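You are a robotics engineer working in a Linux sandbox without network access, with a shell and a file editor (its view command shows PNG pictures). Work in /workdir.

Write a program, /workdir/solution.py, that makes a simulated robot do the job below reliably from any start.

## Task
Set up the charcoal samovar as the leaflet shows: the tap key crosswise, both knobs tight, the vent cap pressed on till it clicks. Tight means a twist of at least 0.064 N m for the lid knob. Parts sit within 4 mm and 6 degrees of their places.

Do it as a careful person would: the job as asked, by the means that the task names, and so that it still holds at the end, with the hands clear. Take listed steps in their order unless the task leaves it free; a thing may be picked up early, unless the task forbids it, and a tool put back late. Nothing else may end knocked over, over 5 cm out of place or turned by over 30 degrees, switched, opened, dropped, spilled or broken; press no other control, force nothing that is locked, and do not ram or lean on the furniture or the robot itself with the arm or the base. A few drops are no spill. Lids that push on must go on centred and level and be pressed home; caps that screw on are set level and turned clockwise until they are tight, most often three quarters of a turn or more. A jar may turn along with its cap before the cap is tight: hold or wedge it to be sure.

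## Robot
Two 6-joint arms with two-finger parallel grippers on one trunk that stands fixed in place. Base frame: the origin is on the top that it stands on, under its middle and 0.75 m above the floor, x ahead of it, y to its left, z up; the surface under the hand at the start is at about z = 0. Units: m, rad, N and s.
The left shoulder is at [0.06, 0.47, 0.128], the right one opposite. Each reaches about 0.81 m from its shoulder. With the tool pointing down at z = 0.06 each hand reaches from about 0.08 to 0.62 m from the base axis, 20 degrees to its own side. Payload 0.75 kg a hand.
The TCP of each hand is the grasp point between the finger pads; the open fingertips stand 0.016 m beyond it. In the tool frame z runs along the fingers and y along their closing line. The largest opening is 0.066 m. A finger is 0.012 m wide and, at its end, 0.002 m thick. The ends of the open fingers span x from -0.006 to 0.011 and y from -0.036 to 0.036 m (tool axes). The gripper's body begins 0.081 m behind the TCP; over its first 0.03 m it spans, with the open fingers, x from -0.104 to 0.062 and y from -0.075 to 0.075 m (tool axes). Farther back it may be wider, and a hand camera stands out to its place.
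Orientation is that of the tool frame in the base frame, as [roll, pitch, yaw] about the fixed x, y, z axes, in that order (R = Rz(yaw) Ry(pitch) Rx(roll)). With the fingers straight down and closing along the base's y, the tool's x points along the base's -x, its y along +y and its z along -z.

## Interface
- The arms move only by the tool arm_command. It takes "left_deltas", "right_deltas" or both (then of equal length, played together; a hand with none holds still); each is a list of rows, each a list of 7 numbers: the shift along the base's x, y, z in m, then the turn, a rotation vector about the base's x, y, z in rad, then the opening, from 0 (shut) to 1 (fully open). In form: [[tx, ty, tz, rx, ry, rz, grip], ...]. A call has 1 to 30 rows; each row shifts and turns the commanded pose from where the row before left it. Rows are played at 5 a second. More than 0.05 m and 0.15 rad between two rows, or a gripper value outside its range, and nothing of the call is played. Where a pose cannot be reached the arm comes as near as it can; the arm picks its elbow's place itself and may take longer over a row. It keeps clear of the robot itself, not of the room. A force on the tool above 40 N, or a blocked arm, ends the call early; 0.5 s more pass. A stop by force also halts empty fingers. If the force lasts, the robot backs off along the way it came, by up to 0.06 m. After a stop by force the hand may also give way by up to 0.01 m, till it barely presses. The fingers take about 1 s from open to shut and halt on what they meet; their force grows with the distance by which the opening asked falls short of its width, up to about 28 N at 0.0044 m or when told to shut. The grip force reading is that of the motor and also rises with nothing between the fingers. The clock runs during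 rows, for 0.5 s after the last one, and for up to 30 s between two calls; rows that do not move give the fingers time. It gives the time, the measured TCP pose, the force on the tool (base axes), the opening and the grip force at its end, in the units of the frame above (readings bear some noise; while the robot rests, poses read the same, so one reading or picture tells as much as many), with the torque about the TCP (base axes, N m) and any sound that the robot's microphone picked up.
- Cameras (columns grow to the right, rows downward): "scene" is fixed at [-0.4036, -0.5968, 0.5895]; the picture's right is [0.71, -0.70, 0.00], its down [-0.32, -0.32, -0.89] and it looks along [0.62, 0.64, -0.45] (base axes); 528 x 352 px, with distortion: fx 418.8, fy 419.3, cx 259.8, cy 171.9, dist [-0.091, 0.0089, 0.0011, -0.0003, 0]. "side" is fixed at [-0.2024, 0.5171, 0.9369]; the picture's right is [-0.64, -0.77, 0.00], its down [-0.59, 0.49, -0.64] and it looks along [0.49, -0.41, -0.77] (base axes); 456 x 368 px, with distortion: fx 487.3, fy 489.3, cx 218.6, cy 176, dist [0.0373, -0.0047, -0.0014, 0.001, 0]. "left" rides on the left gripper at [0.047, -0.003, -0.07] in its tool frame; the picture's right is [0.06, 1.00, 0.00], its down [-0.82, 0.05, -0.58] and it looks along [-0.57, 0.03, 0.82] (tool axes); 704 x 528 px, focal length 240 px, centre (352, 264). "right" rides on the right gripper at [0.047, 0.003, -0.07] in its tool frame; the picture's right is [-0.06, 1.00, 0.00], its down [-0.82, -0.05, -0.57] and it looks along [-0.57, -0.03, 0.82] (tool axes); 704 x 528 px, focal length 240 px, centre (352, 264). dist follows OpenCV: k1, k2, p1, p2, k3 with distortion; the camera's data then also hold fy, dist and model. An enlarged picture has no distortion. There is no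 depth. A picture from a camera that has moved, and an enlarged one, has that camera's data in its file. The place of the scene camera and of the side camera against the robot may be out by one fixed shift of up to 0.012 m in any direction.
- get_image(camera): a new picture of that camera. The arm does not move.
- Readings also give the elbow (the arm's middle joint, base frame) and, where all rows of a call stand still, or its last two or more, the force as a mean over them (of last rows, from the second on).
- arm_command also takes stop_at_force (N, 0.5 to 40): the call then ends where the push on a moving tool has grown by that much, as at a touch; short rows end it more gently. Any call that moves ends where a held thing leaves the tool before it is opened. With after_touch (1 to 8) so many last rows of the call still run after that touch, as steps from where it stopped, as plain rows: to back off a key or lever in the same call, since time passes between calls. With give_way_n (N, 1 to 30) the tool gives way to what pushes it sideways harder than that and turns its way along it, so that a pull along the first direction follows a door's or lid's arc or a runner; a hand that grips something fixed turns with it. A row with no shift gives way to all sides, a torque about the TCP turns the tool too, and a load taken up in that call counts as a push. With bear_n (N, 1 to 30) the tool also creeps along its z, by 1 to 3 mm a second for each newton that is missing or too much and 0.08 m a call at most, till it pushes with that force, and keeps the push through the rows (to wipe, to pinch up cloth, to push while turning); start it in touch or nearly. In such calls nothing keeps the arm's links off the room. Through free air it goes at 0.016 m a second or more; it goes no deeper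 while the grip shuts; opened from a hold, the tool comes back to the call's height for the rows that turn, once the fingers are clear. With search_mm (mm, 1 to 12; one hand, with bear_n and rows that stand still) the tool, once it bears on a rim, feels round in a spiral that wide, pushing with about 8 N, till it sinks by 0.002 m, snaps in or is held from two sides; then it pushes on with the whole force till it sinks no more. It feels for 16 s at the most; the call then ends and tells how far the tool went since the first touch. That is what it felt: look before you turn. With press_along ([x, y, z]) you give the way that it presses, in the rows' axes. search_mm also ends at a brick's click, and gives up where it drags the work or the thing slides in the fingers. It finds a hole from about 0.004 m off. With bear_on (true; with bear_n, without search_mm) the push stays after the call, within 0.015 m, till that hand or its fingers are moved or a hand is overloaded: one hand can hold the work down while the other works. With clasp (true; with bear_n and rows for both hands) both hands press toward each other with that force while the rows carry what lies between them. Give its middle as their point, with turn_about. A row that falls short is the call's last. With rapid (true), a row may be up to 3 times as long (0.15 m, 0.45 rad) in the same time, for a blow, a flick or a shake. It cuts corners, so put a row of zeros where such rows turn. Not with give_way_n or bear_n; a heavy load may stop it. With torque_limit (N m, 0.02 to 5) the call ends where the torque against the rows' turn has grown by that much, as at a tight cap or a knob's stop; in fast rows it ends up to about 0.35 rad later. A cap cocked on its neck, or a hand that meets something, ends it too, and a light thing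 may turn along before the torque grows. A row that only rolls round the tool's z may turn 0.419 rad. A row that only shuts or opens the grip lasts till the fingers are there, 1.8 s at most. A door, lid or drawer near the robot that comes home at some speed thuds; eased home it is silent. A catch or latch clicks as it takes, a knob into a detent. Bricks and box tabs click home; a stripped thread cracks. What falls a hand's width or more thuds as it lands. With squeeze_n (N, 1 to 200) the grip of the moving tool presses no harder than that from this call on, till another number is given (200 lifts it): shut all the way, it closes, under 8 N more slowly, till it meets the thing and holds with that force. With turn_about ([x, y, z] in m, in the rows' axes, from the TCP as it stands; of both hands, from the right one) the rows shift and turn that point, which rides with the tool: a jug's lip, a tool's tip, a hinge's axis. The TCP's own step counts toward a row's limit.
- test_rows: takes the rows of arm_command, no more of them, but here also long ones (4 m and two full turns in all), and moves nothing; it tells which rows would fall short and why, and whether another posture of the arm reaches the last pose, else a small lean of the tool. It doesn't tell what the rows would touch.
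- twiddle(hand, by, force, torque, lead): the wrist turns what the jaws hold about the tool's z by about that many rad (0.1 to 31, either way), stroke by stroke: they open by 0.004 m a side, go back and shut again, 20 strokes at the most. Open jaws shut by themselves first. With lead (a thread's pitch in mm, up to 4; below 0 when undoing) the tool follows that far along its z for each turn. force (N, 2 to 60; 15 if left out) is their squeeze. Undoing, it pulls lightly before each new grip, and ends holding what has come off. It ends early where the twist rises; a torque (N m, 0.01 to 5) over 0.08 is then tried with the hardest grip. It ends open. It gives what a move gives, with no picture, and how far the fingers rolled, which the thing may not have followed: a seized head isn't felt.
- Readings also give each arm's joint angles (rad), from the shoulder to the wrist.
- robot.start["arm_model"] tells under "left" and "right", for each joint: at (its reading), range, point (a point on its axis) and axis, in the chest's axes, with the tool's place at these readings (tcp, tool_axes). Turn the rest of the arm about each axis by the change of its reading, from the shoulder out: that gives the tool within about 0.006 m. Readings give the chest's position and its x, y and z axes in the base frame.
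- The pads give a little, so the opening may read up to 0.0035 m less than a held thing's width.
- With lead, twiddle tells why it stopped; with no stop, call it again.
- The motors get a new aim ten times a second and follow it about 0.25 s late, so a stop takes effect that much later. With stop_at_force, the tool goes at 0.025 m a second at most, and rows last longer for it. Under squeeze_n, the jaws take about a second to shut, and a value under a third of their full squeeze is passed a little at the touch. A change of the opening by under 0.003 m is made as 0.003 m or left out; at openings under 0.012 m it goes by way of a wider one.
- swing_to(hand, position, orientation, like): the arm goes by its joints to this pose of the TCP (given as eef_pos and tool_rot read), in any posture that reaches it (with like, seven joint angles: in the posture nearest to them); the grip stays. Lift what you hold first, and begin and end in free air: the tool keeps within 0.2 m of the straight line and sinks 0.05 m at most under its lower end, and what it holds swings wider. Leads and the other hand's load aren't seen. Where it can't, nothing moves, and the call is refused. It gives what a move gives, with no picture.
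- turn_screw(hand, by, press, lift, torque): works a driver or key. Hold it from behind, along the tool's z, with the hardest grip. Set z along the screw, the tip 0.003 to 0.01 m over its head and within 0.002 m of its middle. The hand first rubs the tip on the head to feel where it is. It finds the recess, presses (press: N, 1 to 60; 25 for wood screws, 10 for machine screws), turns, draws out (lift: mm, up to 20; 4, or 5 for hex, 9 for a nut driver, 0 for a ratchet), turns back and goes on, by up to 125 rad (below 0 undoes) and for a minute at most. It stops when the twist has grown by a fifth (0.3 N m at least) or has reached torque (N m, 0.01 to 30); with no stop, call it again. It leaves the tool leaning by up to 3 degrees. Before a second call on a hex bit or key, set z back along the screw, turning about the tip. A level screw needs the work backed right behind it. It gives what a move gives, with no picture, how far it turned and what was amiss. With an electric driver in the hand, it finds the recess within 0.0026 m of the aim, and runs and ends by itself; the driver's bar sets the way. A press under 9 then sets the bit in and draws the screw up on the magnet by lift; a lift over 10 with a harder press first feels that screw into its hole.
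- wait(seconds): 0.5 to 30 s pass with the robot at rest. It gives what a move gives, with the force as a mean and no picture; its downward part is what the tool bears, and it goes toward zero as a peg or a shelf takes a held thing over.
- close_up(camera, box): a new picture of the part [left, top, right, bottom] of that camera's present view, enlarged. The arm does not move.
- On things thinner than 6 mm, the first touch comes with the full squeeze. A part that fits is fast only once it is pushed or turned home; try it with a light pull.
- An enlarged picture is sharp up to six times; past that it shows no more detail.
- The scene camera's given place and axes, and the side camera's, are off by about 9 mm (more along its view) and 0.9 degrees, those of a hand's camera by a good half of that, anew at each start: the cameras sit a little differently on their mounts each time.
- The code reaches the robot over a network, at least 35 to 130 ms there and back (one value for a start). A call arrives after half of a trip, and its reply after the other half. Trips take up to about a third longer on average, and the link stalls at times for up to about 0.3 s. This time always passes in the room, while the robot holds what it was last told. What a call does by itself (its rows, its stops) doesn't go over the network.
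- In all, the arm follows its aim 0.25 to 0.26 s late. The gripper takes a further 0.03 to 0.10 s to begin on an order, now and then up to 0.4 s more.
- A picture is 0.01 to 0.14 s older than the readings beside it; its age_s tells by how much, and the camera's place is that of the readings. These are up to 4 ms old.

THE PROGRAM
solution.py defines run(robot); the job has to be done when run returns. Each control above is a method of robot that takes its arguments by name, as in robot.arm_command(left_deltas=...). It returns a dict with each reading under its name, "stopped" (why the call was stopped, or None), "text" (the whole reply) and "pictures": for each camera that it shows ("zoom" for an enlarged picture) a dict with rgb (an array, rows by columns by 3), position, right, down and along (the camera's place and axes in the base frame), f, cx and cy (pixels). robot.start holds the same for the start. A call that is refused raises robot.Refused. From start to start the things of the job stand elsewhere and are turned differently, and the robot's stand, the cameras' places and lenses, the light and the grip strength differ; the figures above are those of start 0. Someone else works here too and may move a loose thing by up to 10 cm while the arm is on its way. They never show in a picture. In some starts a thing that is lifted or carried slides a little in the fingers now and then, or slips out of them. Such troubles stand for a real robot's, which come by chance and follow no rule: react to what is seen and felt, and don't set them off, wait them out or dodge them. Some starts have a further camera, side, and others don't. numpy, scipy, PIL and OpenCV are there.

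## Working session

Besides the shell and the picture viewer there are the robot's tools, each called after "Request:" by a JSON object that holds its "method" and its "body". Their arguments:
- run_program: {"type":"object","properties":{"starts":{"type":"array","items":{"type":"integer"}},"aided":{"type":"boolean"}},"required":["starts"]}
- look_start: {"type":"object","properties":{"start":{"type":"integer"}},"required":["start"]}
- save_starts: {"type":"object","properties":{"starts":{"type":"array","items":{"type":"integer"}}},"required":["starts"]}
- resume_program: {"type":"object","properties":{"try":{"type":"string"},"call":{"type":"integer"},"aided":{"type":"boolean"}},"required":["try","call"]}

Start 0 reads:
time_s: 0.0
left_eef_pos: [0.2788, 0.082, 0.295]
left_tool_rot: [3.133, -0.006, 3.14]
left_contact_force: [-0.2, 1.3, -0.8]
left_ft_torque: [0.02, -0.02, -0.03]
left_finger_gap: 0.0661
left_grasp_force: 0.1
left_joint angles: [1.058, 0.391, 0.0, 0.796, 0.0, 1.965, 1.054]
left_elbow: [0.143, 0.322, 0.383]
right_eef_pos: [0.3018, -0.186, 0.2952]
right_tool_rot: [-3.133, -0.007, -3.138]
right_contact_force: [-1.1, -0.4, 0.1]
right_ft_torque: [-0.03, 0.03, -0.03]
right_finger_gap: 0.0661
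right_grasp_force: 0.1
right_joint angles: [0.866, 0.084, 0.0, 1.241, 0.0, 1.829, 0.862]
right_elbow: [0.115, -0.4061, 0.4218]
chest position: [-0.0, -0.0001, 0.128]
chest axes: [[1.0, 0.0, 0.0], [0.0, 1.0, 0.0], [0.0, 0.0, 1.0]]
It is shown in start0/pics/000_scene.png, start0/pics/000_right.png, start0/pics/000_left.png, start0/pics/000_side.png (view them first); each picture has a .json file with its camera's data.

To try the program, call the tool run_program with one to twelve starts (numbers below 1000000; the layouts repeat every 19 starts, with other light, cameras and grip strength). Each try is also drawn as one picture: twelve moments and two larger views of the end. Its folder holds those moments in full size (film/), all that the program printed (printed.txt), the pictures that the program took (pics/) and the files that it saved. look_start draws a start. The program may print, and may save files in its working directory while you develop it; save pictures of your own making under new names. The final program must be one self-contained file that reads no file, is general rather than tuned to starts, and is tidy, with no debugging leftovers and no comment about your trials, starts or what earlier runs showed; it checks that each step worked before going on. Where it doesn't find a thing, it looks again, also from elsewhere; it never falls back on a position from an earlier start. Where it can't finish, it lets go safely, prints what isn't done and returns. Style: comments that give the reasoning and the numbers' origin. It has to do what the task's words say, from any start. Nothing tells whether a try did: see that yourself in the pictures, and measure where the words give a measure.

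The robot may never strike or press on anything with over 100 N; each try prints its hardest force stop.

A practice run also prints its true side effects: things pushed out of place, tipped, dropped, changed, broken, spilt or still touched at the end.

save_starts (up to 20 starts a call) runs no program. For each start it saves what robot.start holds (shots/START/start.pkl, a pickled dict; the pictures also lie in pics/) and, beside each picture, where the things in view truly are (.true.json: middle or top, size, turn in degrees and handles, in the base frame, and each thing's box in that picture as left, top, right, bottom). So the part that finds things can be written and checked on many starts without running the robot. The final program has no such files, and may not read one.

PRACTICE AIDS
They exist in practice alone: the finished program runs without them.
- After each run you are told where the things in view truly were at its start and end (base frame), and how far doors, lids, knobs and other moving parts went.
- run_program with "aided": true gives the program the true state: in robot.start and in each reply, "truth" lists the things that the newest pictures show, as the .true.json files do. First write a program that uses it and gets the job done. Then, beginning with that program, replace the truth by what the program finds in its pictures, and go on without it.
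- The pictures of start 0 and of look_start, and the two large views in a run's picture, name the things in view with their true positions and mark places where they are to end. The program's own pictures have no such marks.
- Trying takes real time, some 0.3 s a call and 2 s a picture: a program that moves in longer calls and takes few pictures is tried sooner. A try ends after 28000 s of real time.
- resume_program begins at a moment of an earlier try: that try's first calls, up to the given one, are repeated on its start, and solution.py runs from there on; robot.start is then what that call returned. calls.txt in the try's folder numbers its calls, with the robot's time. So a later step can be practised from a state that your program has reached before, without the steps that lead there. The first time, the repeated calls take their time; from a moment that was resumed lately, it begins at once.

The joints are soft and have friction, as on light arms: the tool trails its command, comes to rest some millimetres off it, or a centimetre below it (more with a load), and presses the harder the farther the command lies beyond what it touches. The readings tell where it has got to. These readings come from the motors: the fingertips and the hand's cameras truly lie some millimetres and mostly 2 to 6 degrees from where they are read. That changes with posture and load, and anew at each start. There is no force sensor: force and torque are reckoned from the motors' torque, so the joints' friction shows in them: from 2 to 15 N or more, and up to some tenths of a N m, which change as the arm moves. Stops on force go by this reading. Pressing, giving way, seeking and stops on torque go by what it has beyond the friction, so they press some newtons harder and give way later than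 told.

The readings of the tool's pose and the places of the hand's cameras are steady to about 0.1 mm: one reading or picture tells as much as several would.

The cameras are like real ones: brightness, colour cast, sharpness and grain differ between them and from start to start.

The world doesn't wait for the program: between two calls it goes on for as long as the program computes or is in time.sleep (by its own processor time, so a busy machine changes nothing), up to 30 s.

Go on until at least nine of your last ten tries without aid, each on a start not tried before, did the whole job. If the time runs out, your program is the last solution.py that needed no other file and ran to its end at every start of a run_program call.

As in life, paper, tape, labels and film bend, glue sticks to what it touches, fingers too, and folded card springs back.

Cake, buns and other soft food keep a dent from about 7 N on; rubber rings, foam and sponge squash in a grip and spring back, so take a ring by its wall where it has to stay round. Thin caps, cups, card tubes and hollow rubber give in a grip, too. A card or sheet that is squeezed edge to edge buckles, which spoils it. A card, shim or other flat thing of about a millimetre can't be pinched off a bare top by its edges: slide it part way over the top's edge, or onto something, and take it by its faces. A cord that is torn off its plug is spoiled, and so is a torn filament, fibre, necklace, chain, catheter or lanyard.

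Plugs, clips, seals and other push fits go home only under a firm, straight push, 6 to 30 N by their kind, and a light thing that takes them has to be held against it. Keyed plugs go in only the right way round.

```bash
cd /workdir; ls -laR . | head -60; nproc; free -g; python3 -c "import cv2, scipy, numpy; print(cv2.__version__, scipy.__version__, numpy.__version__)"; for f in start0/pics/*.json; do echo $f; cat $f; echo; done
```

```text
.:
total 16
drwxr-xr-x  4 agent agent 4096 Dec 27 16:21 .
drwxr-xr-x 22 root  root  4096 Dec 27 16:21 ..
drwxr-xr-x  2 agent agent 4096 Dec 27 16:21 pics
drwxr-xr-x  3 agent agent 4096 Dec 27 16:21 start0

./pics:
total 8
drwxr-xr-x 2 agent agent 4096 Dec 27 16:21 .
drwxr-xr-x 4 agent agent 4096 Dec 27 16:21 ..

./start0:
total 12
drwxr-xr-x 3 agent agent 4096 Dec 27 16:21 .
drwxr-xr-x 4 agent agent 4096 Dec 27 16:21 ..
drwxr-xr-x 2 agent agent 4096 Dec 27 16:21 pics

./start0/pics:
total 1660
drwxr-xr-x 2 agent agent   4096 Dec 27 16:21 .
drwxr-xr-x 3 agent agent   4096 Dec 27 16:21 ..
-rw-r--r-- 1 agent agent    198 Jan  1  1970 000_left.json
-rw-r--r-- 1 agent agent 539060 Jan  1  1970 000_left.png
-rw-r--r-- 1 agent agent    198 Jan  1  1970 000_right.json
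-rw-r--r-- 1 agent agent 552593 Jan  1  1970 000_right.png
-rw-r--r-- 1 agent agent    276 Jan  1  1970 000_scene.json
-rw-r--r-- 1 agent agent 323061 Jan  1  1970 000_scene.png
-rw-r--r-- 1 agent agent    276 Jan  1  1970 000_side.json
-rw-r--r-- 1 agent agent 254944 Jan  1  1970 000_side.png
2
               total        used        free      shared  buff/cache   available
Mem:               3           0           3           0           0           3
Swap:              0           0           0
4.12.0 1.16.1 2.3.5
start0/pics/000_left.json
{"position": [0.2322, 0.0783, 0.3655], "right": [-0.0561, 0.9984, 0.0104], "down": [0.8192, 0.0399, 0.5723], "along": [0.5709, 0.0406, -0.8201], "f": 239.8, "cx": 352.0, "cy": 264.0, "age_s": 0.112}
start0/pics/000_right.json
{"position": [0.2557, -0.1819, 0.366], "right": [0.0585, 0.9982, -0.0081], "down": [0.8202, -0.0435, 0.5704], "along": [0.5691, -0.04, -0.8213], "f": 239.8, "cx": 352.0, "cy": 264.0, "age_s": 0.089}
start0/pics/000_scene.json
{"position": [-0.4036, -0.5968, 0.5895], "right": [0.7147, -0.6994, 0.0], "down": [-0.3171, -0.324, -0.8913], "along": [0.6234, 0.637, -0.4533], "f": 418.8, "cx": 259.8, "cy": 171.9, "fy": 419.3, "dist": [-0.091, 0.0089, 0.0011, -0.0003, 0], "model": "radial", "age_s": 0.088}
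start0/pics/000_side.json
{"position": [-0.2024, 0.5171, 0.9369], "right": [-0.642, -0.7667, 0.0], "down": [-0.5908, 0.4947, -0.6373], "along": [0.4887, -0.4092, -0.7706], "f": 487.3, "cx": 218.6, "cy": 176.0, "fy": 489.3, "dist": [0.0373, -0.0047, -0.0014, 0.001, 0], "model": "radial", "age_s": 0.11}
```

View /workdir/start0/pics/000_scene.png

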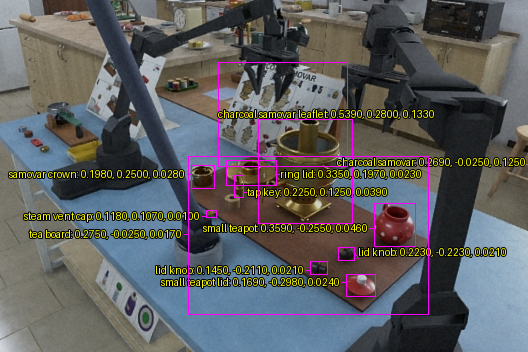

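View /workdir/start0/pics/000_right.png

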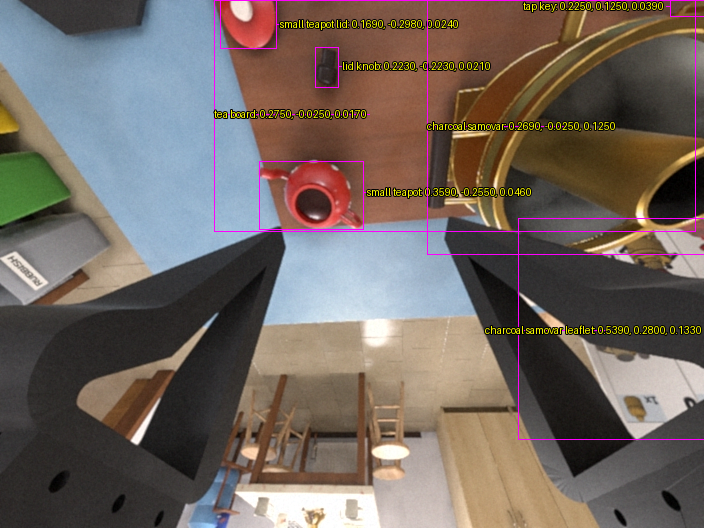

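View /workdir/start0/pics/000_left.png

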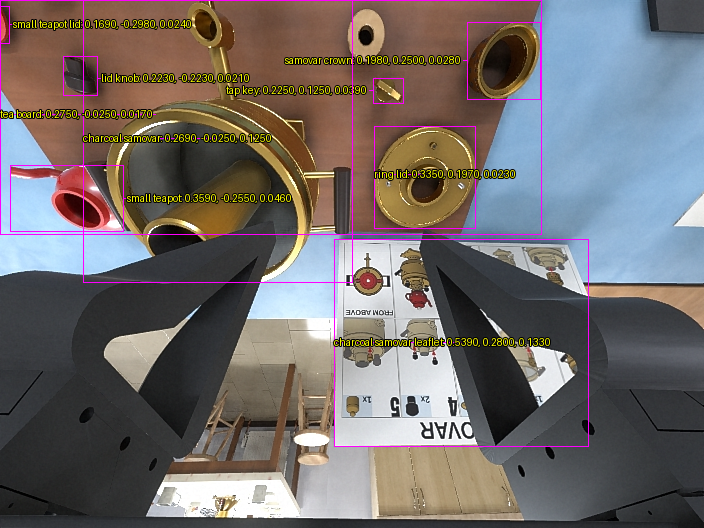

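View /workdir/start0/pics/000_side.png

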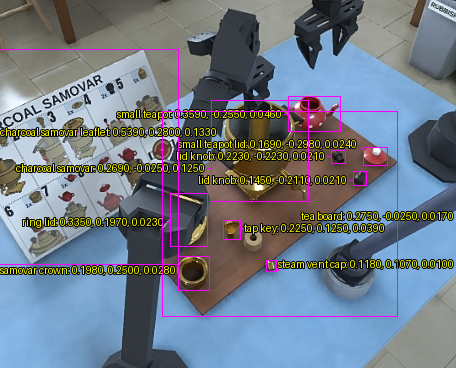

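Request:
{"method": "save_starts", "body": {"starts": [0,1,2,3,4,5,6,7,8,9,10,11,12,13,14,15,16,17,18]}}

```text
shots/0: start.pkl, pics/000_scene.true.json, pics/000_right.true.json, pics/000_left.true.json, pics/000_side.true.json
shots/1: start.pkl, pics/000_scene.true.json, pics/000_right.true.json, pics/000_left.true.json, pics/000_side.true.json
shots/2: start.pkl, pics/000_scene.true.json, pics/000_right.true.json, pics/000_left.true.json, pics/000_side.true.json
shots/3: start.pkl, pics/000_scene.true.json, pics/000_right.true.json, pics/000_left.true.json, pics/000_side.true.json
shots/4: start.pkl, pics/000_scene.true.json, pics/000_right.true.json, pics/000_left.true.json, pics/000_side.true.json
shots/5: start.pkl, pics/000_scene.true.json, pics/000_right.true.json, pics/000_left.true.json, pics/000_side.true.json
shots/6: start.pkl, pics/000_scene.true.json, pics/000_right.true.json, pics/000_left.true.json, pics/000_side.true.json
shots/7: start.pkl, pics/000_scene.true.json, pics/000_right.true.json, pics/000_left.true.json, pics/000_side.true.json
shots/8: start.pkl, pics/000_scene.true.json, pics/000_right.true.json, pics/000_left.true.json, pics/000_side.true.json
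shots/9: start.pkl, pics/000_scene.true.json, pics/000_right.true.json, pics/000_left.true.json, pics/000_side.true.json
shots/10: start.pkl, pics/000_scene.true.json, pics/000_right.true.json, pics/000_left.true.json, pics/000_side.true.json
shots/11: start.pkl, pics/000_scene.true.json, pics/000_right.true.json, pics/000_left.true.json, pics/000_side.true.json
shots/12: start.pkl, pics/000_scene.true.json, pics/000_right.true.json, pics/000_left.true.json, pics/000_side.true.json
shots/13: start.pkl, pics/000_scene.true.json, pics/000_right.true.json, pics/000_left.true.json, pics/000_side.true.json
shots/14: start.pkl, pics/000_scene.true.json, pics/000_right.true.json, pics/000_left.true.json, pics/000_side.true.json
shots/15: start.pkl, pics/000_scene.true.json, pics/000_right.true.json, pics/000_left.true.json, pics/000_side.true.json
shots/16: start.pkl, pics/000_scene.true.json, pics/000_right.true.json, pics/000_left.true.json, pics/000_side.true.json
shots/17: start.pkl, pics/000_scene.true.json, pics/000_right.true.json, pics/000_left.true.json, pics/000_side.true.json
shots/18: start.pkl, pics/000_scene.true.json, pics/000_right.true.json, pics/000_left.true.json, pics/000_side.true.json
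```

```bash
cd /workdir; ls shots shots/0 shots/0/pics; cat shots/0/pics/*scene*.true.json; python3 -c "
import pickle
d=pickle.load(open('shots/0/start.pkl','rb'))
for k,v in d.items():
    if k=='pictures':
        for c,p in v.items(): print(c,{a:(b if a!='rgb' else b.shape) for a,b in p.items()})
    else: print(k,v)
"; pip list 2>/dev/null
```

```text
shots:
0
1
10
11
12
13
14
15
16
17
18
2
3
4
5
6
7
8
9

shots/0:
pics
start.pkl

shots/0/pics:
000_left.json
000_left.png
000_left.true.json
000_right.json
000_right.png
000_right.true.json
000_scene.json
000_scene.png
000_scene.true.json
000_side.json
000_side.png
000_side.true.json
{"time_s": 0.0, "things": [{"name": "tap key", "centre": [0.225, 0.125, 0.039], "size": [0.036, 0.022, 0.061], "yaw": -117.0, "tilt": 0, "foot_top_z": [0.008, 0.069], "box": [234, 175, 243, 197]}, {"name": "ring lid", "centre": [0.335, 0.197, 0.023], "size": [0.148, 0.148, 0.029], "yaw": -90.0, "tilt": 0, "foot_top_z": [0.008, 0.037], "box": [226, 160, 276, 185]}, {"name": "samovar crown", "centre": [0.198, 0.25, 0.028], "size": [0.062, 0.062, 0.039], "yaw": -17.0, "tilt": 0, "foot_top_z": [0.008, 0.047], "box": [191, 165, 214, 188]}, {"name": "small teapot", "centre": [0.359, -0.255, 0.046], "size": [0.152, 0.09, 0.075], "yaw": 51.0, "tilt": 0, "foot_top_z": [0.008, 0.083], "box": [374, 203, 415, 246]}, {"name": "small teapot lid", "centre": [0.169, -0.298, 0.024], "size": [0.056, 0.056, 0.031], "yaw": -36.0, "tilt": 0, "foot_top_z": [0.008, 0.039], "box": [346, 274, 375, 296]}, {"name": "lid knob", "centre": [0.223, -0.223, 0.021], "size": [0.025, 0.025, 0.032], "yaw": -19.0, "tilt": 93, "foot_top_z": [0.007, 0.034], "box": [338, 247, 354, 260]}, {"name": "lid knob", "centre": [0.145, -0.211, 0.021], "size": [0.025, 0.025, 0.032], "yaw":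 110.0, "tilt": 93, "foot_top_z": [0.007, 0.034], "box": [310, 261, 327, 274]}, {"name": "steam vent cap", "centre": [0.118, 0.107, 0.01], "size": [0.017, 0.017, 0.022], "yaw": -134.0, "tilt": 81, "foot_top_z": [-0.003, 0.023], "box": [206, 210, 216, 217]}, {"name": "charcoal samovar", "centre": [0.269, -0.025, 0.125], "size": [0.22, 0.232, 0.234], "yaw": -90.0, "tilt": 0, "foot_top_z": [0.008, 0.242], "box": [258, 119, 352, 223]}, {"name": "tea board", "centre": [0.275, -0.025, 0.017], "size": [0.62, 0.3, 0.034], "yaw": -90.0, "tilt": 0, "foot_top_z": [0.0, 0.034], "box": [188, 156, 428, 314]}, {"name": "charcoal samovar leaflet", "centre": [0.539, 0.28, 0.133], "size": [0.42, 0.193, 0.265], "yaw": -91.0, "tilt": 0, "foot_top_z": [0.0, 0.265], "box": [218, 62, 347, 166]}]}stopped None
text time_s: 0.0
left_eef_pos: [0.2788, 0.082, 0.295]
left_tool_rot: [3.133, -0.006, 3.14]
left_contact_force: [-0.2, 1.3, -0.8]
left_ft_torque: [0.02, -0.02, -0.03]
left_finger_gap: 0.0661
left_grasp_force: 0.1
left_joint angles: [1.058, 0.391, 0.0, 0.796, 0.0, 1.965, 1.054]
left_elbow: [0.143, 0.322, 0.383]
right_eef_pos: [0.3018, -0.186, 0.2952]
right_tool_rot: [-3.133, -0.007, -3.138]
right_contact_force: [-1.1, -0.4, 0.1]
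right_ft_torque: [-0.03, 0.03, -0.03]
right_finger_gap: 0.0661
right_grasp_force: 0.1
right_joint angles: [0.866, 0.084, 0.0, 1.241, 0.0, 1.829, 0.862]
right_elbow: [0.115, -0.4061, 0.4218]
chest position: [-0.0, -0.0001, 0.128]
chest axes: [[1.0, 0.0, 0.0], [0.0, 1.0, 0.0], [0.0, 0.0, 1.0]]
time_s 0.0
left_eef_pos [0.2788, 0.082, 0.295]
left_tool_rot [3.133, -0.006, 3.14]
left_contact_force [-0.2, 1.3, -0.8]
left_ft_torque [0.02, -0.02, -0.03]
left_finger_gap 0.0661
left_grasp_force 0.1
left_joint angles [1.058, 0.391, 0.0, 0.796, 0.0, 1.965, 1.054]
left_elbow [0.143, 0.322, 0.383]
right_eef_pos [0.3018, -0.186, 0.2952]
right_tool_rot [-3.133, -0.007, -3.138]
right_contact_force [-1.1, -0.4, 0.1]
right_ft_torque [-0.03, 0.03, -0.03]
right_finger_gap 0.0661
right_grasp_force 0.1
right_joint angles [0.866, 0.084, 0.0, 1.241, 0.0, 1.829, 0.862]
right_elbow [0.115, -0.4061, 0.4218]
chest position [-0.0, -0.0001, 0.128]
chest axes [[1.0, 0.0, 0.0], [0.0, 1.0, 0.0], [0.0, 0.0, 1.0]]
scene {'position': array([-0.4036, -0.5968,  0.5895]), 'right': array([ 0.7147, -0.6994,  0.    ]), 'down': array([-0.3171, -0.324 , -0.8913]), 'along': array([ 0.6234,  0.637 , -0.4533]), 'f': 418.8, 'cx': 259.8, 'cy': 171.9, 'fy': 419.3, 'dist': array([-0.091 ,  0.0089,  0.0011, -0.0003,  0.    ]), 'model': 'radial', 'age_s': 0.088, 'rgb': (352, 528, 3)}
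right {'position': array([ 0.2557, -0.1819,  0.366 ]), 'right': array([ 0.0585,  0.9982, -0.0081]), 'down': array([ 0.8202, -0.0435,  0.5704]), 'along': array([ 0.5691, -0.04  , -0.8213]), 'f': 239.8, 'cx': 352.0, 'cy': 264.0, 'age_s': 0.089, 'rgb': (528, 704, 3)}
left {'position': array([0.2322, 0.0783, 0.3655]), 'right': array([-0.0561,  0.9984,  0.0104]), 'down': array([0.8192, 0.0399, 0.5723]), 'along': array([ 0.5709,  0.0406, -0.8201]), 'f': 239.8, 'cx': 352.0, 'cy': 264.0, 'age_s': 0.112, 'rgb': (528, 704, 3)}
side {'position': array([-0.2024,  0.5171,  0.9369]), 'right': array([-0.642 , -0.7667,  0.    ]), 'down': array([-0.5908,  0.4947, -0.6373]), 'along': array([ 0.4887, -0.4092, -0.7706]), 'f': 487.3, 'cx': 218.6, 'cy': 176.0, 'fy': 489.3, 'dist': array([ 0.0373, -0.0047, -0.0014,  0.001 ,  0.    ]), 'model': 'radial', 'age_s': 0.11, 'rgb': (368, 456, 3)}
arm_model {'left': {'at': [1.05732, 0.39095, 0.0, 0.79674, 0.0007, 1.96507, 1.05488], 'range': [[-3.05433, 3.05433], [-1.81514, 1.22173], [0.0, 0.0], [0.03491, 3.10669], [-3.05433, 3.05433], [-1.8326, 2.19911], [-3.05433, 3.05433]], 'point': [[0.06, 0.47, -0.048], [0.06, 0.47, 0.0], [0.06, 0.47, 0.0], [0.1432, 0.3225, 0.2547], [0.2343, 0.1609, 0.3295], [0.2798, 0.0801, 0.3669], [0.2792, 0.0811, 0.2621]], 'axis': [[0.0, 0.0, -1.0], [0.8711, 0.4912, 0.0], [0.0, 0.0, 0.0], [0.8711, 0.4912, 0.0], [-0.4555, 0.8079, -0.3739], [0.8712, 0.491, -0.0006], [0.006, -0.0094, 0.9999]], 'slides': [False, False, False, False, False, False, False], 'tcp': [0.2787, 0.082, 0.1671], 'tool_axes': [[-1.0, 0.0019, 0.0052], [0.0019, 1.0, 0.0094], [-0.0052, 0.0094, -0.9999]]}, 'right': {'at': [0.86586, 0.08412, 0.0, 1.24058, 0.00017, 1.82911, 0.86202], 'range': [[-3.05433, 3.05433], [-1.81514, 1.22173], [0.0, 0.0], [0.03491, 3.10669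], [-3.05433, 3.05433], [-1.8326, 2.19911], [-3.05433, 3.05433]], 'point': [[0.06, -0.47, -0.048], [0.06, -0.47, 0.0], [0.06, -0.47, 0.0], [0.1148, -0.4056, 0.294], [0.2405, -0.2579, 0.3427], [0.3033, -0.184, 0.3671], [0.3025, -0.185, 0.2624]], 'axis': [[0.0, 0.0, 1.0], [-0.7616, 0.648, 0.0], [0.0, 0.0, 0.0], [-0.7616, 0.648, 0.0], [0.6285, 0.7386, 0.2438], [-0.7617, 0.648, 0.0002], [-0.008, -0.009, -0.9999]], 'slides': [False, False, False, False, False, False, False], 'tcp': [0.3018, -0.1858, 0.1674], 'tool_axes': [[-1.0, -0.003, 0.0072], [-0.0031, 1.0, -0.009], [-0.0072, -0.009, -0.9999]]}}
```

```bash
cd /workdir; mkdir -p v; python3 -c "
from PIL import Image
import glob
ims=[Image.open(f'shots/{s}/pics/000_scene.png') for s in range(19)]
print([i.size for i in ims])
for k in range(2):
    W=Image.new('RGB',(560*3,400*3))
    for j,i in enumerate(ims[k*9:k*9+9]): W.paste(i,(560*(j%3),400*(j//3)))
    W.save(f'v/scenes{k}.png')
"
```

```text
[(528, 352), (528, 352), (528, 352), (528, 352), (528, 352), (528, 352), (528, 352), (528, 352), (528, 352), (528, 352), (528, 352), (528, 352), (528, 352), (528, 352), (528, 352), (528, 352), (528, 352), (528, 352), (528, 352)]
```

View /workdir/v/scenes0.png

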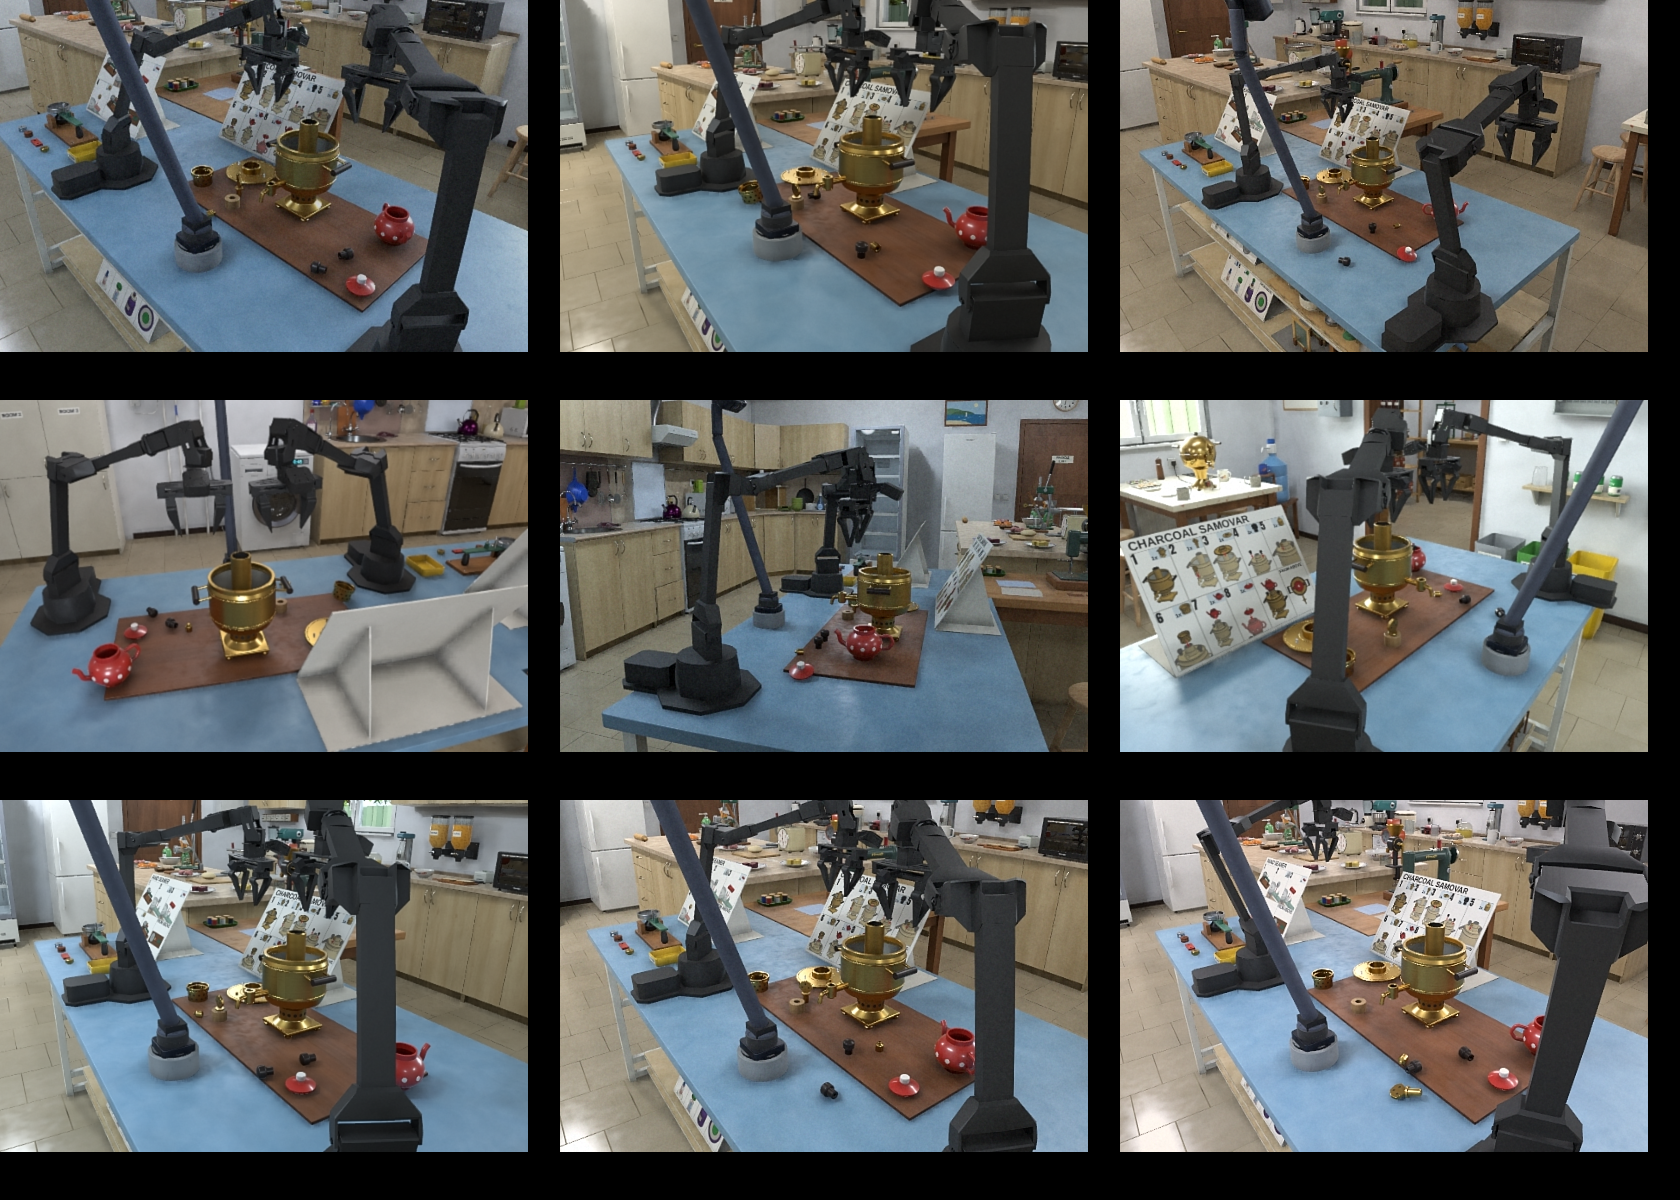

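Request:
{"method": "look_start", "body": {"start": 1}}

```text
time_s: 0.0
left_eef_pos: [0.2601, 0.1287, 0.2951]
left_tool_rot: [3.131, -0.005, 3.141]
left_contact_force: [0.7, 0.2, -0.1]
left_ft_torque: [-0.01, 0.04, -0.04]
left_finger_gap: 0.066
left_grasp_force: 0.0
left_joint angles: [1.04, 0.169, 0.0, 1.127, 0.0, 1.857, 1.038]
left_elbow: [0.1149, 0.376, 0.414]
right_eef_pos: [0.266, -0.1157, 0.2956]
right_tool_rot: [-3.133, -0.007, -3.138]
right_contact_force: [0.7, 1.0, 0.0]
right_ft_torque: [0.04, -0.03, 0.01]
right_finger_gap: 0.066
right_grasp_force: 0.1
right_joint angles: [1.044, 0.227, 0.0, 1.047, 0.002, 1.88, 1.04]
right_elbow: [0.1229, -0.362, 0.4071]
chest position: [-0.0001, 0.0, 0.128]
chest axes: [[1.0, 0.0, 0.0], [0.0, 1.0, 0.0], [0.0, 0.0, 1.0]]
pictures: runs/002_start1/pics/000_scene.png, runs/002_start1/pics/000_right.png, runs/002_start1/pics/000_left.png, runs/002_start1/pics/000_side.png
```

```bash
cd /workdir; cat > solution.py <<'E'
import numpy as np
from PIL import Image
def run(robot):
    def z(cam,box,name):
        r=robot.close_up(camera=cam,box=box)
        p=r['pictures']['zoom']
        print(name,p['rgb'].shape,p['f'],p['cx'],p['cy'])
        Image.fromarray(p['rgb']).save(name+'.png')
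        print(r['text'])
    z('scene',[0,100,200,290],'leaf')
    z('scene',[0,120,100,210],'leaf1')
    z('scene',[90,105,190,195],'leaf2')
    z('scene',[10,190,110,280],'leaf3')
    z('scene',[90,170,200,260],'leaf4')
    z('scene',[220,110,330,230],'sam')
E
```

```text
(no output)
```

Request:
{"method": "run_program", "body": {"starts": [5]}}

```text
start 5: the program ran to its end; ended at 1 s after 6 calls; force stops 0; side effects: none; picture: runs/003_start5/film.png
truly, at the start (base frame, m): tap key middle [0.23, 0.1, 0.041], turned -90.0 degrees; ring lid middle [0.385, 0.197, 0.023], turned -90.0 degrees; samovar crown middle [0.247, 0.253, 0.028], turned 134.0 degrees; small teapot middle [0.459, -0.309, 0.046], turned 124.0 degrees; small teapot lid middle [0.271, -0.252, 0.024], turned -46.0 degrees; lid knob middle [0.093, -0.189, 0.013], turned -136.0 degrees; lid knob middle [0.199, -0.188, 0.02], turned -32.0 degrees; steam vent cap middle [0.28, -0.18, 0.016], turned -48.0 degrees; charcoal samovar middle [0.319, -0.025, 0.125], turned -90.0 degrees; tea board middle [0.325, -0.025, 0.017], turned -90.0 degrees; charcoal samovar leaflet middle [0.59, 0.275, 0.133], turned -90.0 degrees
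truly, at the end (base frame, m): tap key middle [0.23, 0.1, 0.041], turned -90.0 degrees; ring lid middle [0.385, 0.197, 0.023], turned -90.0 degrees; samovar crown middle [0.247, 0.253, 0.028], turned 134.0 degrees; small teapot middle [0.459, -0.309, 0.046], turned 124.0 degrees; small teapot lid middle [0.271, -0.252, 0.024], turned -46.0 degrees; lid knob middle [0.093, -0.189, 0.013], turned -136.0 degrees; lid knob middle [0.199, -0.188, 0.02], turned -32.0 degrees; steam vent cap middle [0.28, -0.18, 0.016], turned -48.0 degrees; charcoal samovar middle [0.319, -0.025, 0.125], turned -90.0 degrees; tea board middle [0.325, -0.025, 0.017], turned -90.0 degrees; charcoal samovar leaflet middle [0.59, 0.275, 0.133], turned -90.0 degrees
leaf (354, 528, 3) 734.8 511.4 134.0
1.79 times; it has an f, cx and cy of its own
leaf1 (354, 528, 3) 1558.0 1082.6 204.9
3.79 times; it has an f, cx and cy of its own
leaf2 (354, 528, 3) 1590.7 733.7 263.6
3.87 times; it has an f, cx and cy of its own
leaf3 (354, 528, 3) 1549.3 1039.6 -68.8
3.77 times; it has an f, cx and cy of its own
leaf4 (354, 528, 3) 1589.2 714.0 7.6
3.86 times; it has an f, cx and cy of its own
sam (354, 528, 3) 1210.0 218.8 182.8
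2.94 times; it has an f, cx and cy of its own
```

```bash
cd /workdir; ls -R runs/003_start5; cat runs/003_start5/calls.txt; python3 -c "
from PIL import Image
W=Image.new('RGB',(528*3,354*2))
for j,n in enumerate(['leaf1','leaf2','leaf','leaf3','leaf4','sam']): W.paste(Image.open('runs/003_start5/'+n+'.png'),(528*(j%3),354*(j//3)))
W.save('v/a.png')"
```

```text
runs/003_start5:
calls.txt
film
film.png
leaf.png
leaf1.png
leaf2.png
leaf3.png
leaf4.png
pics
printed.txt
sam.png
solution.py

runs/003_start5/film:
00_0s.png
01_0s.png
02_0s.png
03_0s.png
04_0s.png
05_0s.png
06_1s.png
07_1s.png
08_1s.png
09_1s.png
10_1s.png
11_1s.png

runs/003_start5/pics:
000_left.json
000_left.png
000_right.json
000_right.png
000_scene.json
000_scene.png
000_side.json
000_side.png
001_zoom.json
001_zoom.png
002_zoom.json
002_zoom.png
003_zoom.json
003_zoom.png
004_zoom.json
004_zoom.png
005_zoom.json
005_zoom.png
006_zoom.json
006_zoom.png
1 0.1 s close_up
2 0.3 s close_up
3 0.5 s close_up
4 0.7 s close_up
5 0.9 s close_up
6 1.1 s close_up
```

View /workdir/v/a.png

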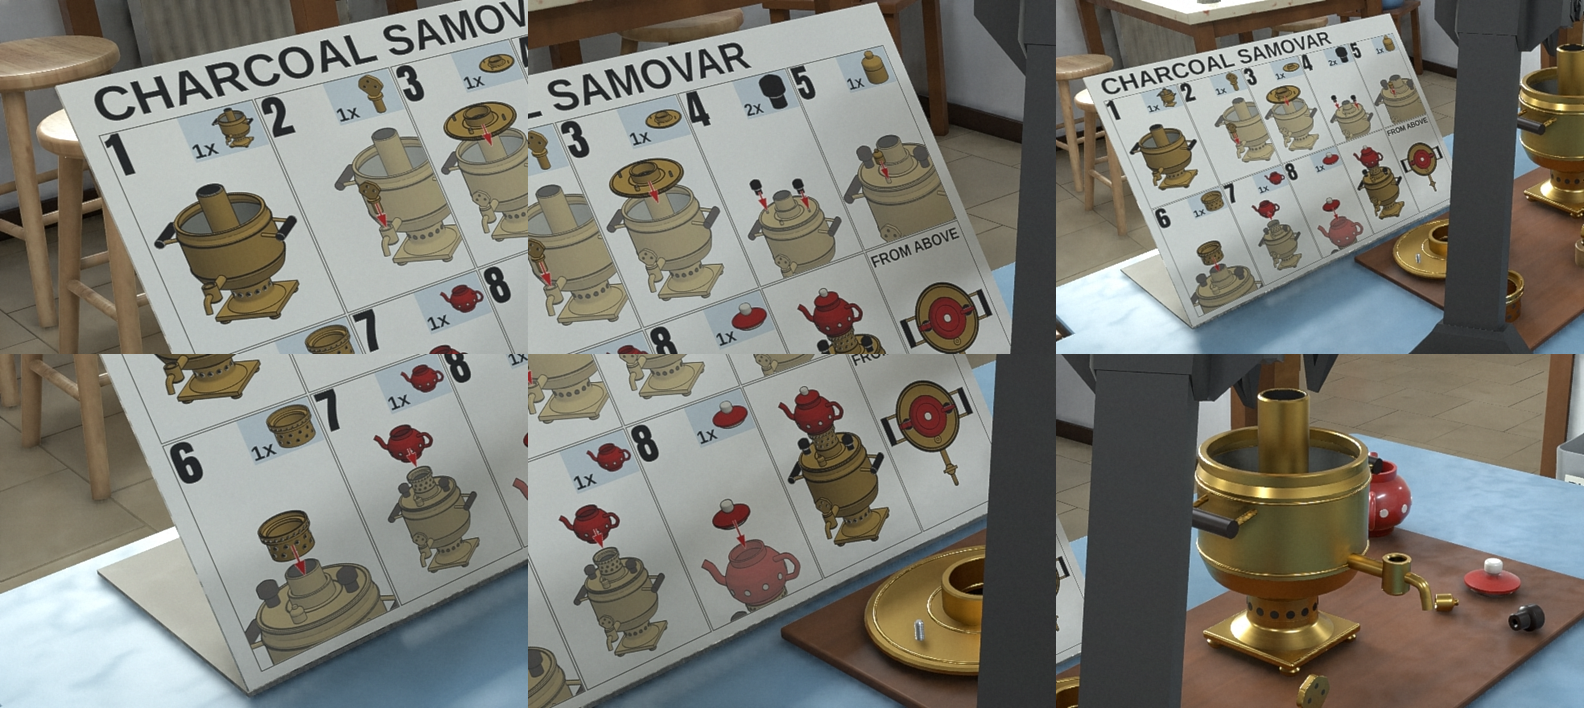

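```bash
cd /workdir; cat > solution.py <<'E'
import numpy as np
from PIL import Image
from scipy.spatial.transform import Rotation as Ro
def run(robot):
    print([m for m in dir(robot) if not m.startswith('_')])
    def z(cam,box,name):
        r=robot.close_up(camera=cam,box=box)
        p=r['pictures']['zoom']
        print(name,p['rgb'].shape,p['f'],p['cx'],p['cy'])
        Image.fromarray(p['rgb']).save(name+'.png')
        print(r['text'])
    # tilt left hand so that the camera looks at the leaflet
    r=robot.arm_command(left_deltas=[[0.0,0.02,0.002,0,-0.1,0,1]]*10)
    print(r['text']); print(r.keys(), r['pictures'].keys())
    r=robot.get_image(camera='left')
    print(r['text']); print(r.keys())
    p=r['pictures']['left']
    def pr(X):
        d=np.array(X)-p['position']; zz=d@p['along']
        return np.array([p['cx']+p['f']*(d@p['right'])/zz,p['cy']+p['f']*(d@p['down'])/zz])
    for j,(x,zz) in enumerate([(0.60,0.18),(0.53,0.07)]):
        for i in range(5):
            c=pr([x,0.275+0.164-0.082*i,zz])
            print(c)
            try: z('left',[int(c[0]-70),int(c[1]-60),int(c[0]+70),int(c[1]+60)],f'p{j}{i}')
            except Exception as e: print(e)
E
```

```text
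(no output)
```

Request:
{"method": "run_program", "body": {"starts": [5]}}

```text
start 5: the program ran to its end; ended at 6 s after 12 calls; force stops 0; side effects: none; picture: runs/004_start5/film.png
truly, at the start (base frame, m): tap key middle [0.23, 0.1, 0.041], turned -90.0 degrees; ring lid middle [0.385, 0.197, 0.023], turned -90.0 degrees; samovar crown middle [0.247, 0.253, 0.028], turned 134.0 degrees; small teapot middle [0.459, -0.309, 0.046], turned 124.0 degrees; small teapot lid middle [0.271, -0.252, 0.024], turned -46.0 degrees; lid knob middle [0.093, -0.189, 0.013], turned -136.0 degrees; lid knob middle [0.199, -0.188, 0.02], turned -32.0 degrees; steam vent cap middle [0.28, -0.18, 0.016], turned -48.0 degrees; charcoal samovar middle [0.319, -0.025, 0.125], turned -90.0 degrees; tea board middle [0.325, -0.025, 0.017], turned -90.0 degrees; charcoal samovar leaflet middle [0.59, 0.275, 0.133], turned -90.0 degrees
truly, at the end (base frame, m): tap key middle [0.23, 0.1, 0.041], turned -90.0 degrees; ring lid middle [0.385, 0.197, 0.023], turned -90.0 degrees; samovar crown middle [0.247, 0.253, 0.028], turned 134.0 degrees; small teapot middle [0.459, -0.309, 0.046], turned 124.0 degrees; small teapot lid middle [0.271, -0.252, 0.024], turned -46.0 degrees; lid knob middle [0.093, -0.189, 0.013], turned -136.0 degrees; lid knob middle [0.199, -0.188, 0.02], turned -32.0 degrees; steam vent cap middle [0.28, -0.18, 0.016], turned -48.0 degrees; charcoal samovar middle [0.319, -0.025, 0.125], turned -90.0 degrees; tea board middle [0.325, -0.025, 0.017], turned -90.0 degrees; charcoal samovar leaflet middle [0.59, 0.275, 0.133], turned -90.0 degrees
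['Refused', 'start']
time_s: 2.6
left_eef_pos: [0.2741, 0.2945, 0.3176]
left_tool_rot: [3.112, 0.988, 3.112]
left_contact_force: [1.3, -6.1, 5.0]
left_ft_torque: [0.18, 0.1, 0.23]
left_finger_gap: 0.0659
left_grasp_force: 0.1
left_joint angles: [1.309, -0.588, 0.0, 2.101, -0.963, 1.391, 1.36]
left_elbow: [0.0299, 0.583, 0.4108]
right_eef_pos: [0.3019, -0.1848, 0.2956]
right_tool_rot: [-3.131, -0.007, -3.138]
right_contact_force: [-0.3, -1.6, -0.3]
right_ft_torque: [0.1, 0.03, 0.05]
right_finger_gap: 0.0659
right_grasp_force: 0.1
right_joint angles: [0.867, 0.087, 0.0, 1.236, 0.0, 1.831, 0.864]
right_elbow: [0.1149, -0.4049, 0.422]
left joints allow a turn about the tool's z of: [4.363, -1.571]
chest position: [0.0001, -0.0, 0.128]
chest axes: [[1.0, 0.0, 0.0], [0.0, 1.0, 0.0], [0.0, 0.0, 1.0]]
dict_keys(['stopped', 'text', 'time_s', 'left_eef_pos', 'left_tool_rot', 'left_contact_force', 'left_ft_torque', 'left_finger_gap', 'left_grasp_force', 'left_joint angles', 'left_elbow', 'right_eef_pos', 'right_tool_rot', 'right_contact_force', 'right_ft_torque', 'right_finger_gap', 'right_grasp_force', 'right_joint angles', 'right_elbow', "left joints allow a turn about the tool's z of", 'chest position', 'chest axes', 'pictures']) dict_keys([])
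taken
dict_keys(['stopped', 'text', 'taken', 'pictures'])
[433.58096901 177.95400039]
p00 (528, 704, 3) 1055.0 -4.4 646.8
4.40 times; it has an f, cx and cy of its own
[385.74083629 175.97690689]
p01 (528, 704, 3) 1055.0 206.8 655.6
4.40 times; it has an f, cx and cy of its own
[337.34965577 173.97704019]
p02 (528, 704, 3) 1055.0 418.0 664.4
4.40 times; it has an f, cx and cy of its own
[288.3978514  171.95400454]
p03 (528, 704, 3) 1055.0 633.6 673.2
4.40 times; it has an f, cx and cy of its own
[238.87562398 169.90739496]
p04 (528, 704, 3) 1055.0 853.6 682.0
4.40 times; it has an f, cx and cy of its own
[455.42481911  82.21463296]
p10 (528, 704, 3) 1055.0 -101.2 1064.8
4.40 times; it has an f, cx and cy of its own
[397.12078182  79.12888527]
p11 (528, 704, 3) 1055.0 154.0 1078.0
4.40 times; it has an f, cx and cy of its own
[337.99508062  75.99965093]
p12 (528, 704, 3) 1055.0 418.0 1095.6
4.40 times; it has an f, cx and cy of its own
[278.03022299  72.82600414]
p13 (528, 704, 3) 1055.0 677.6 1108.8
4.40 times; it has an f, cx and cy of its own
[217.20821634  69.60699264]
p14 (528, 704, 3) 1055.0 946.0 1122.0
4.40 times; it has an f, cx and cy of its own
```

```bash
cd /workdir; cat > mont.py <<'E'
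import sys
from PIL import Image, ImageDraw
def mont(files,out,cols=3,scale=1.0,rot=0,label=True):
    ims=[Image.open(f).convert('RGB') if isinstance(f,str) else Image.fromarray(f) for f in files]
    if rot: ims=[i.rotate(rot) for i in ims]
    ims=[i.resize((int(i.width*scale),int(i.height*scale)),Image.LANCZOS) if scale!=1 else i for i in ims]
    w=max(i.width for i in ims);h=max(i.height for i in ims)
    rows=(len(ims)+cols-1)//cols
    W=Image.new('RGB',(w*cols,h*rows))
    for j,i in enumerate(ims):
        W.paste(i,(w*(j%cols),h*(j//cols)))
        if label: ImageDraw.Draw(W).text((w*(j%cols)+3,h*(j//cols)+3),files[j].split('/')[-1] if isinstance(files[j],str) else str(j),fill=(0,255,0))
    W.save(out)
if __name__=='__main__':
    mont(sys.argv[5:],sys.argv[1],int(sys.argv[2]),float(sys.argv[3]),int(sys.argv[4]))
E
R=runs/004_start5; python3 mont.py v/a.png 2 1 180 $R/p01.png $R/p03.png $R/p11.png $R/p14.png
```

```text
(no output)
```

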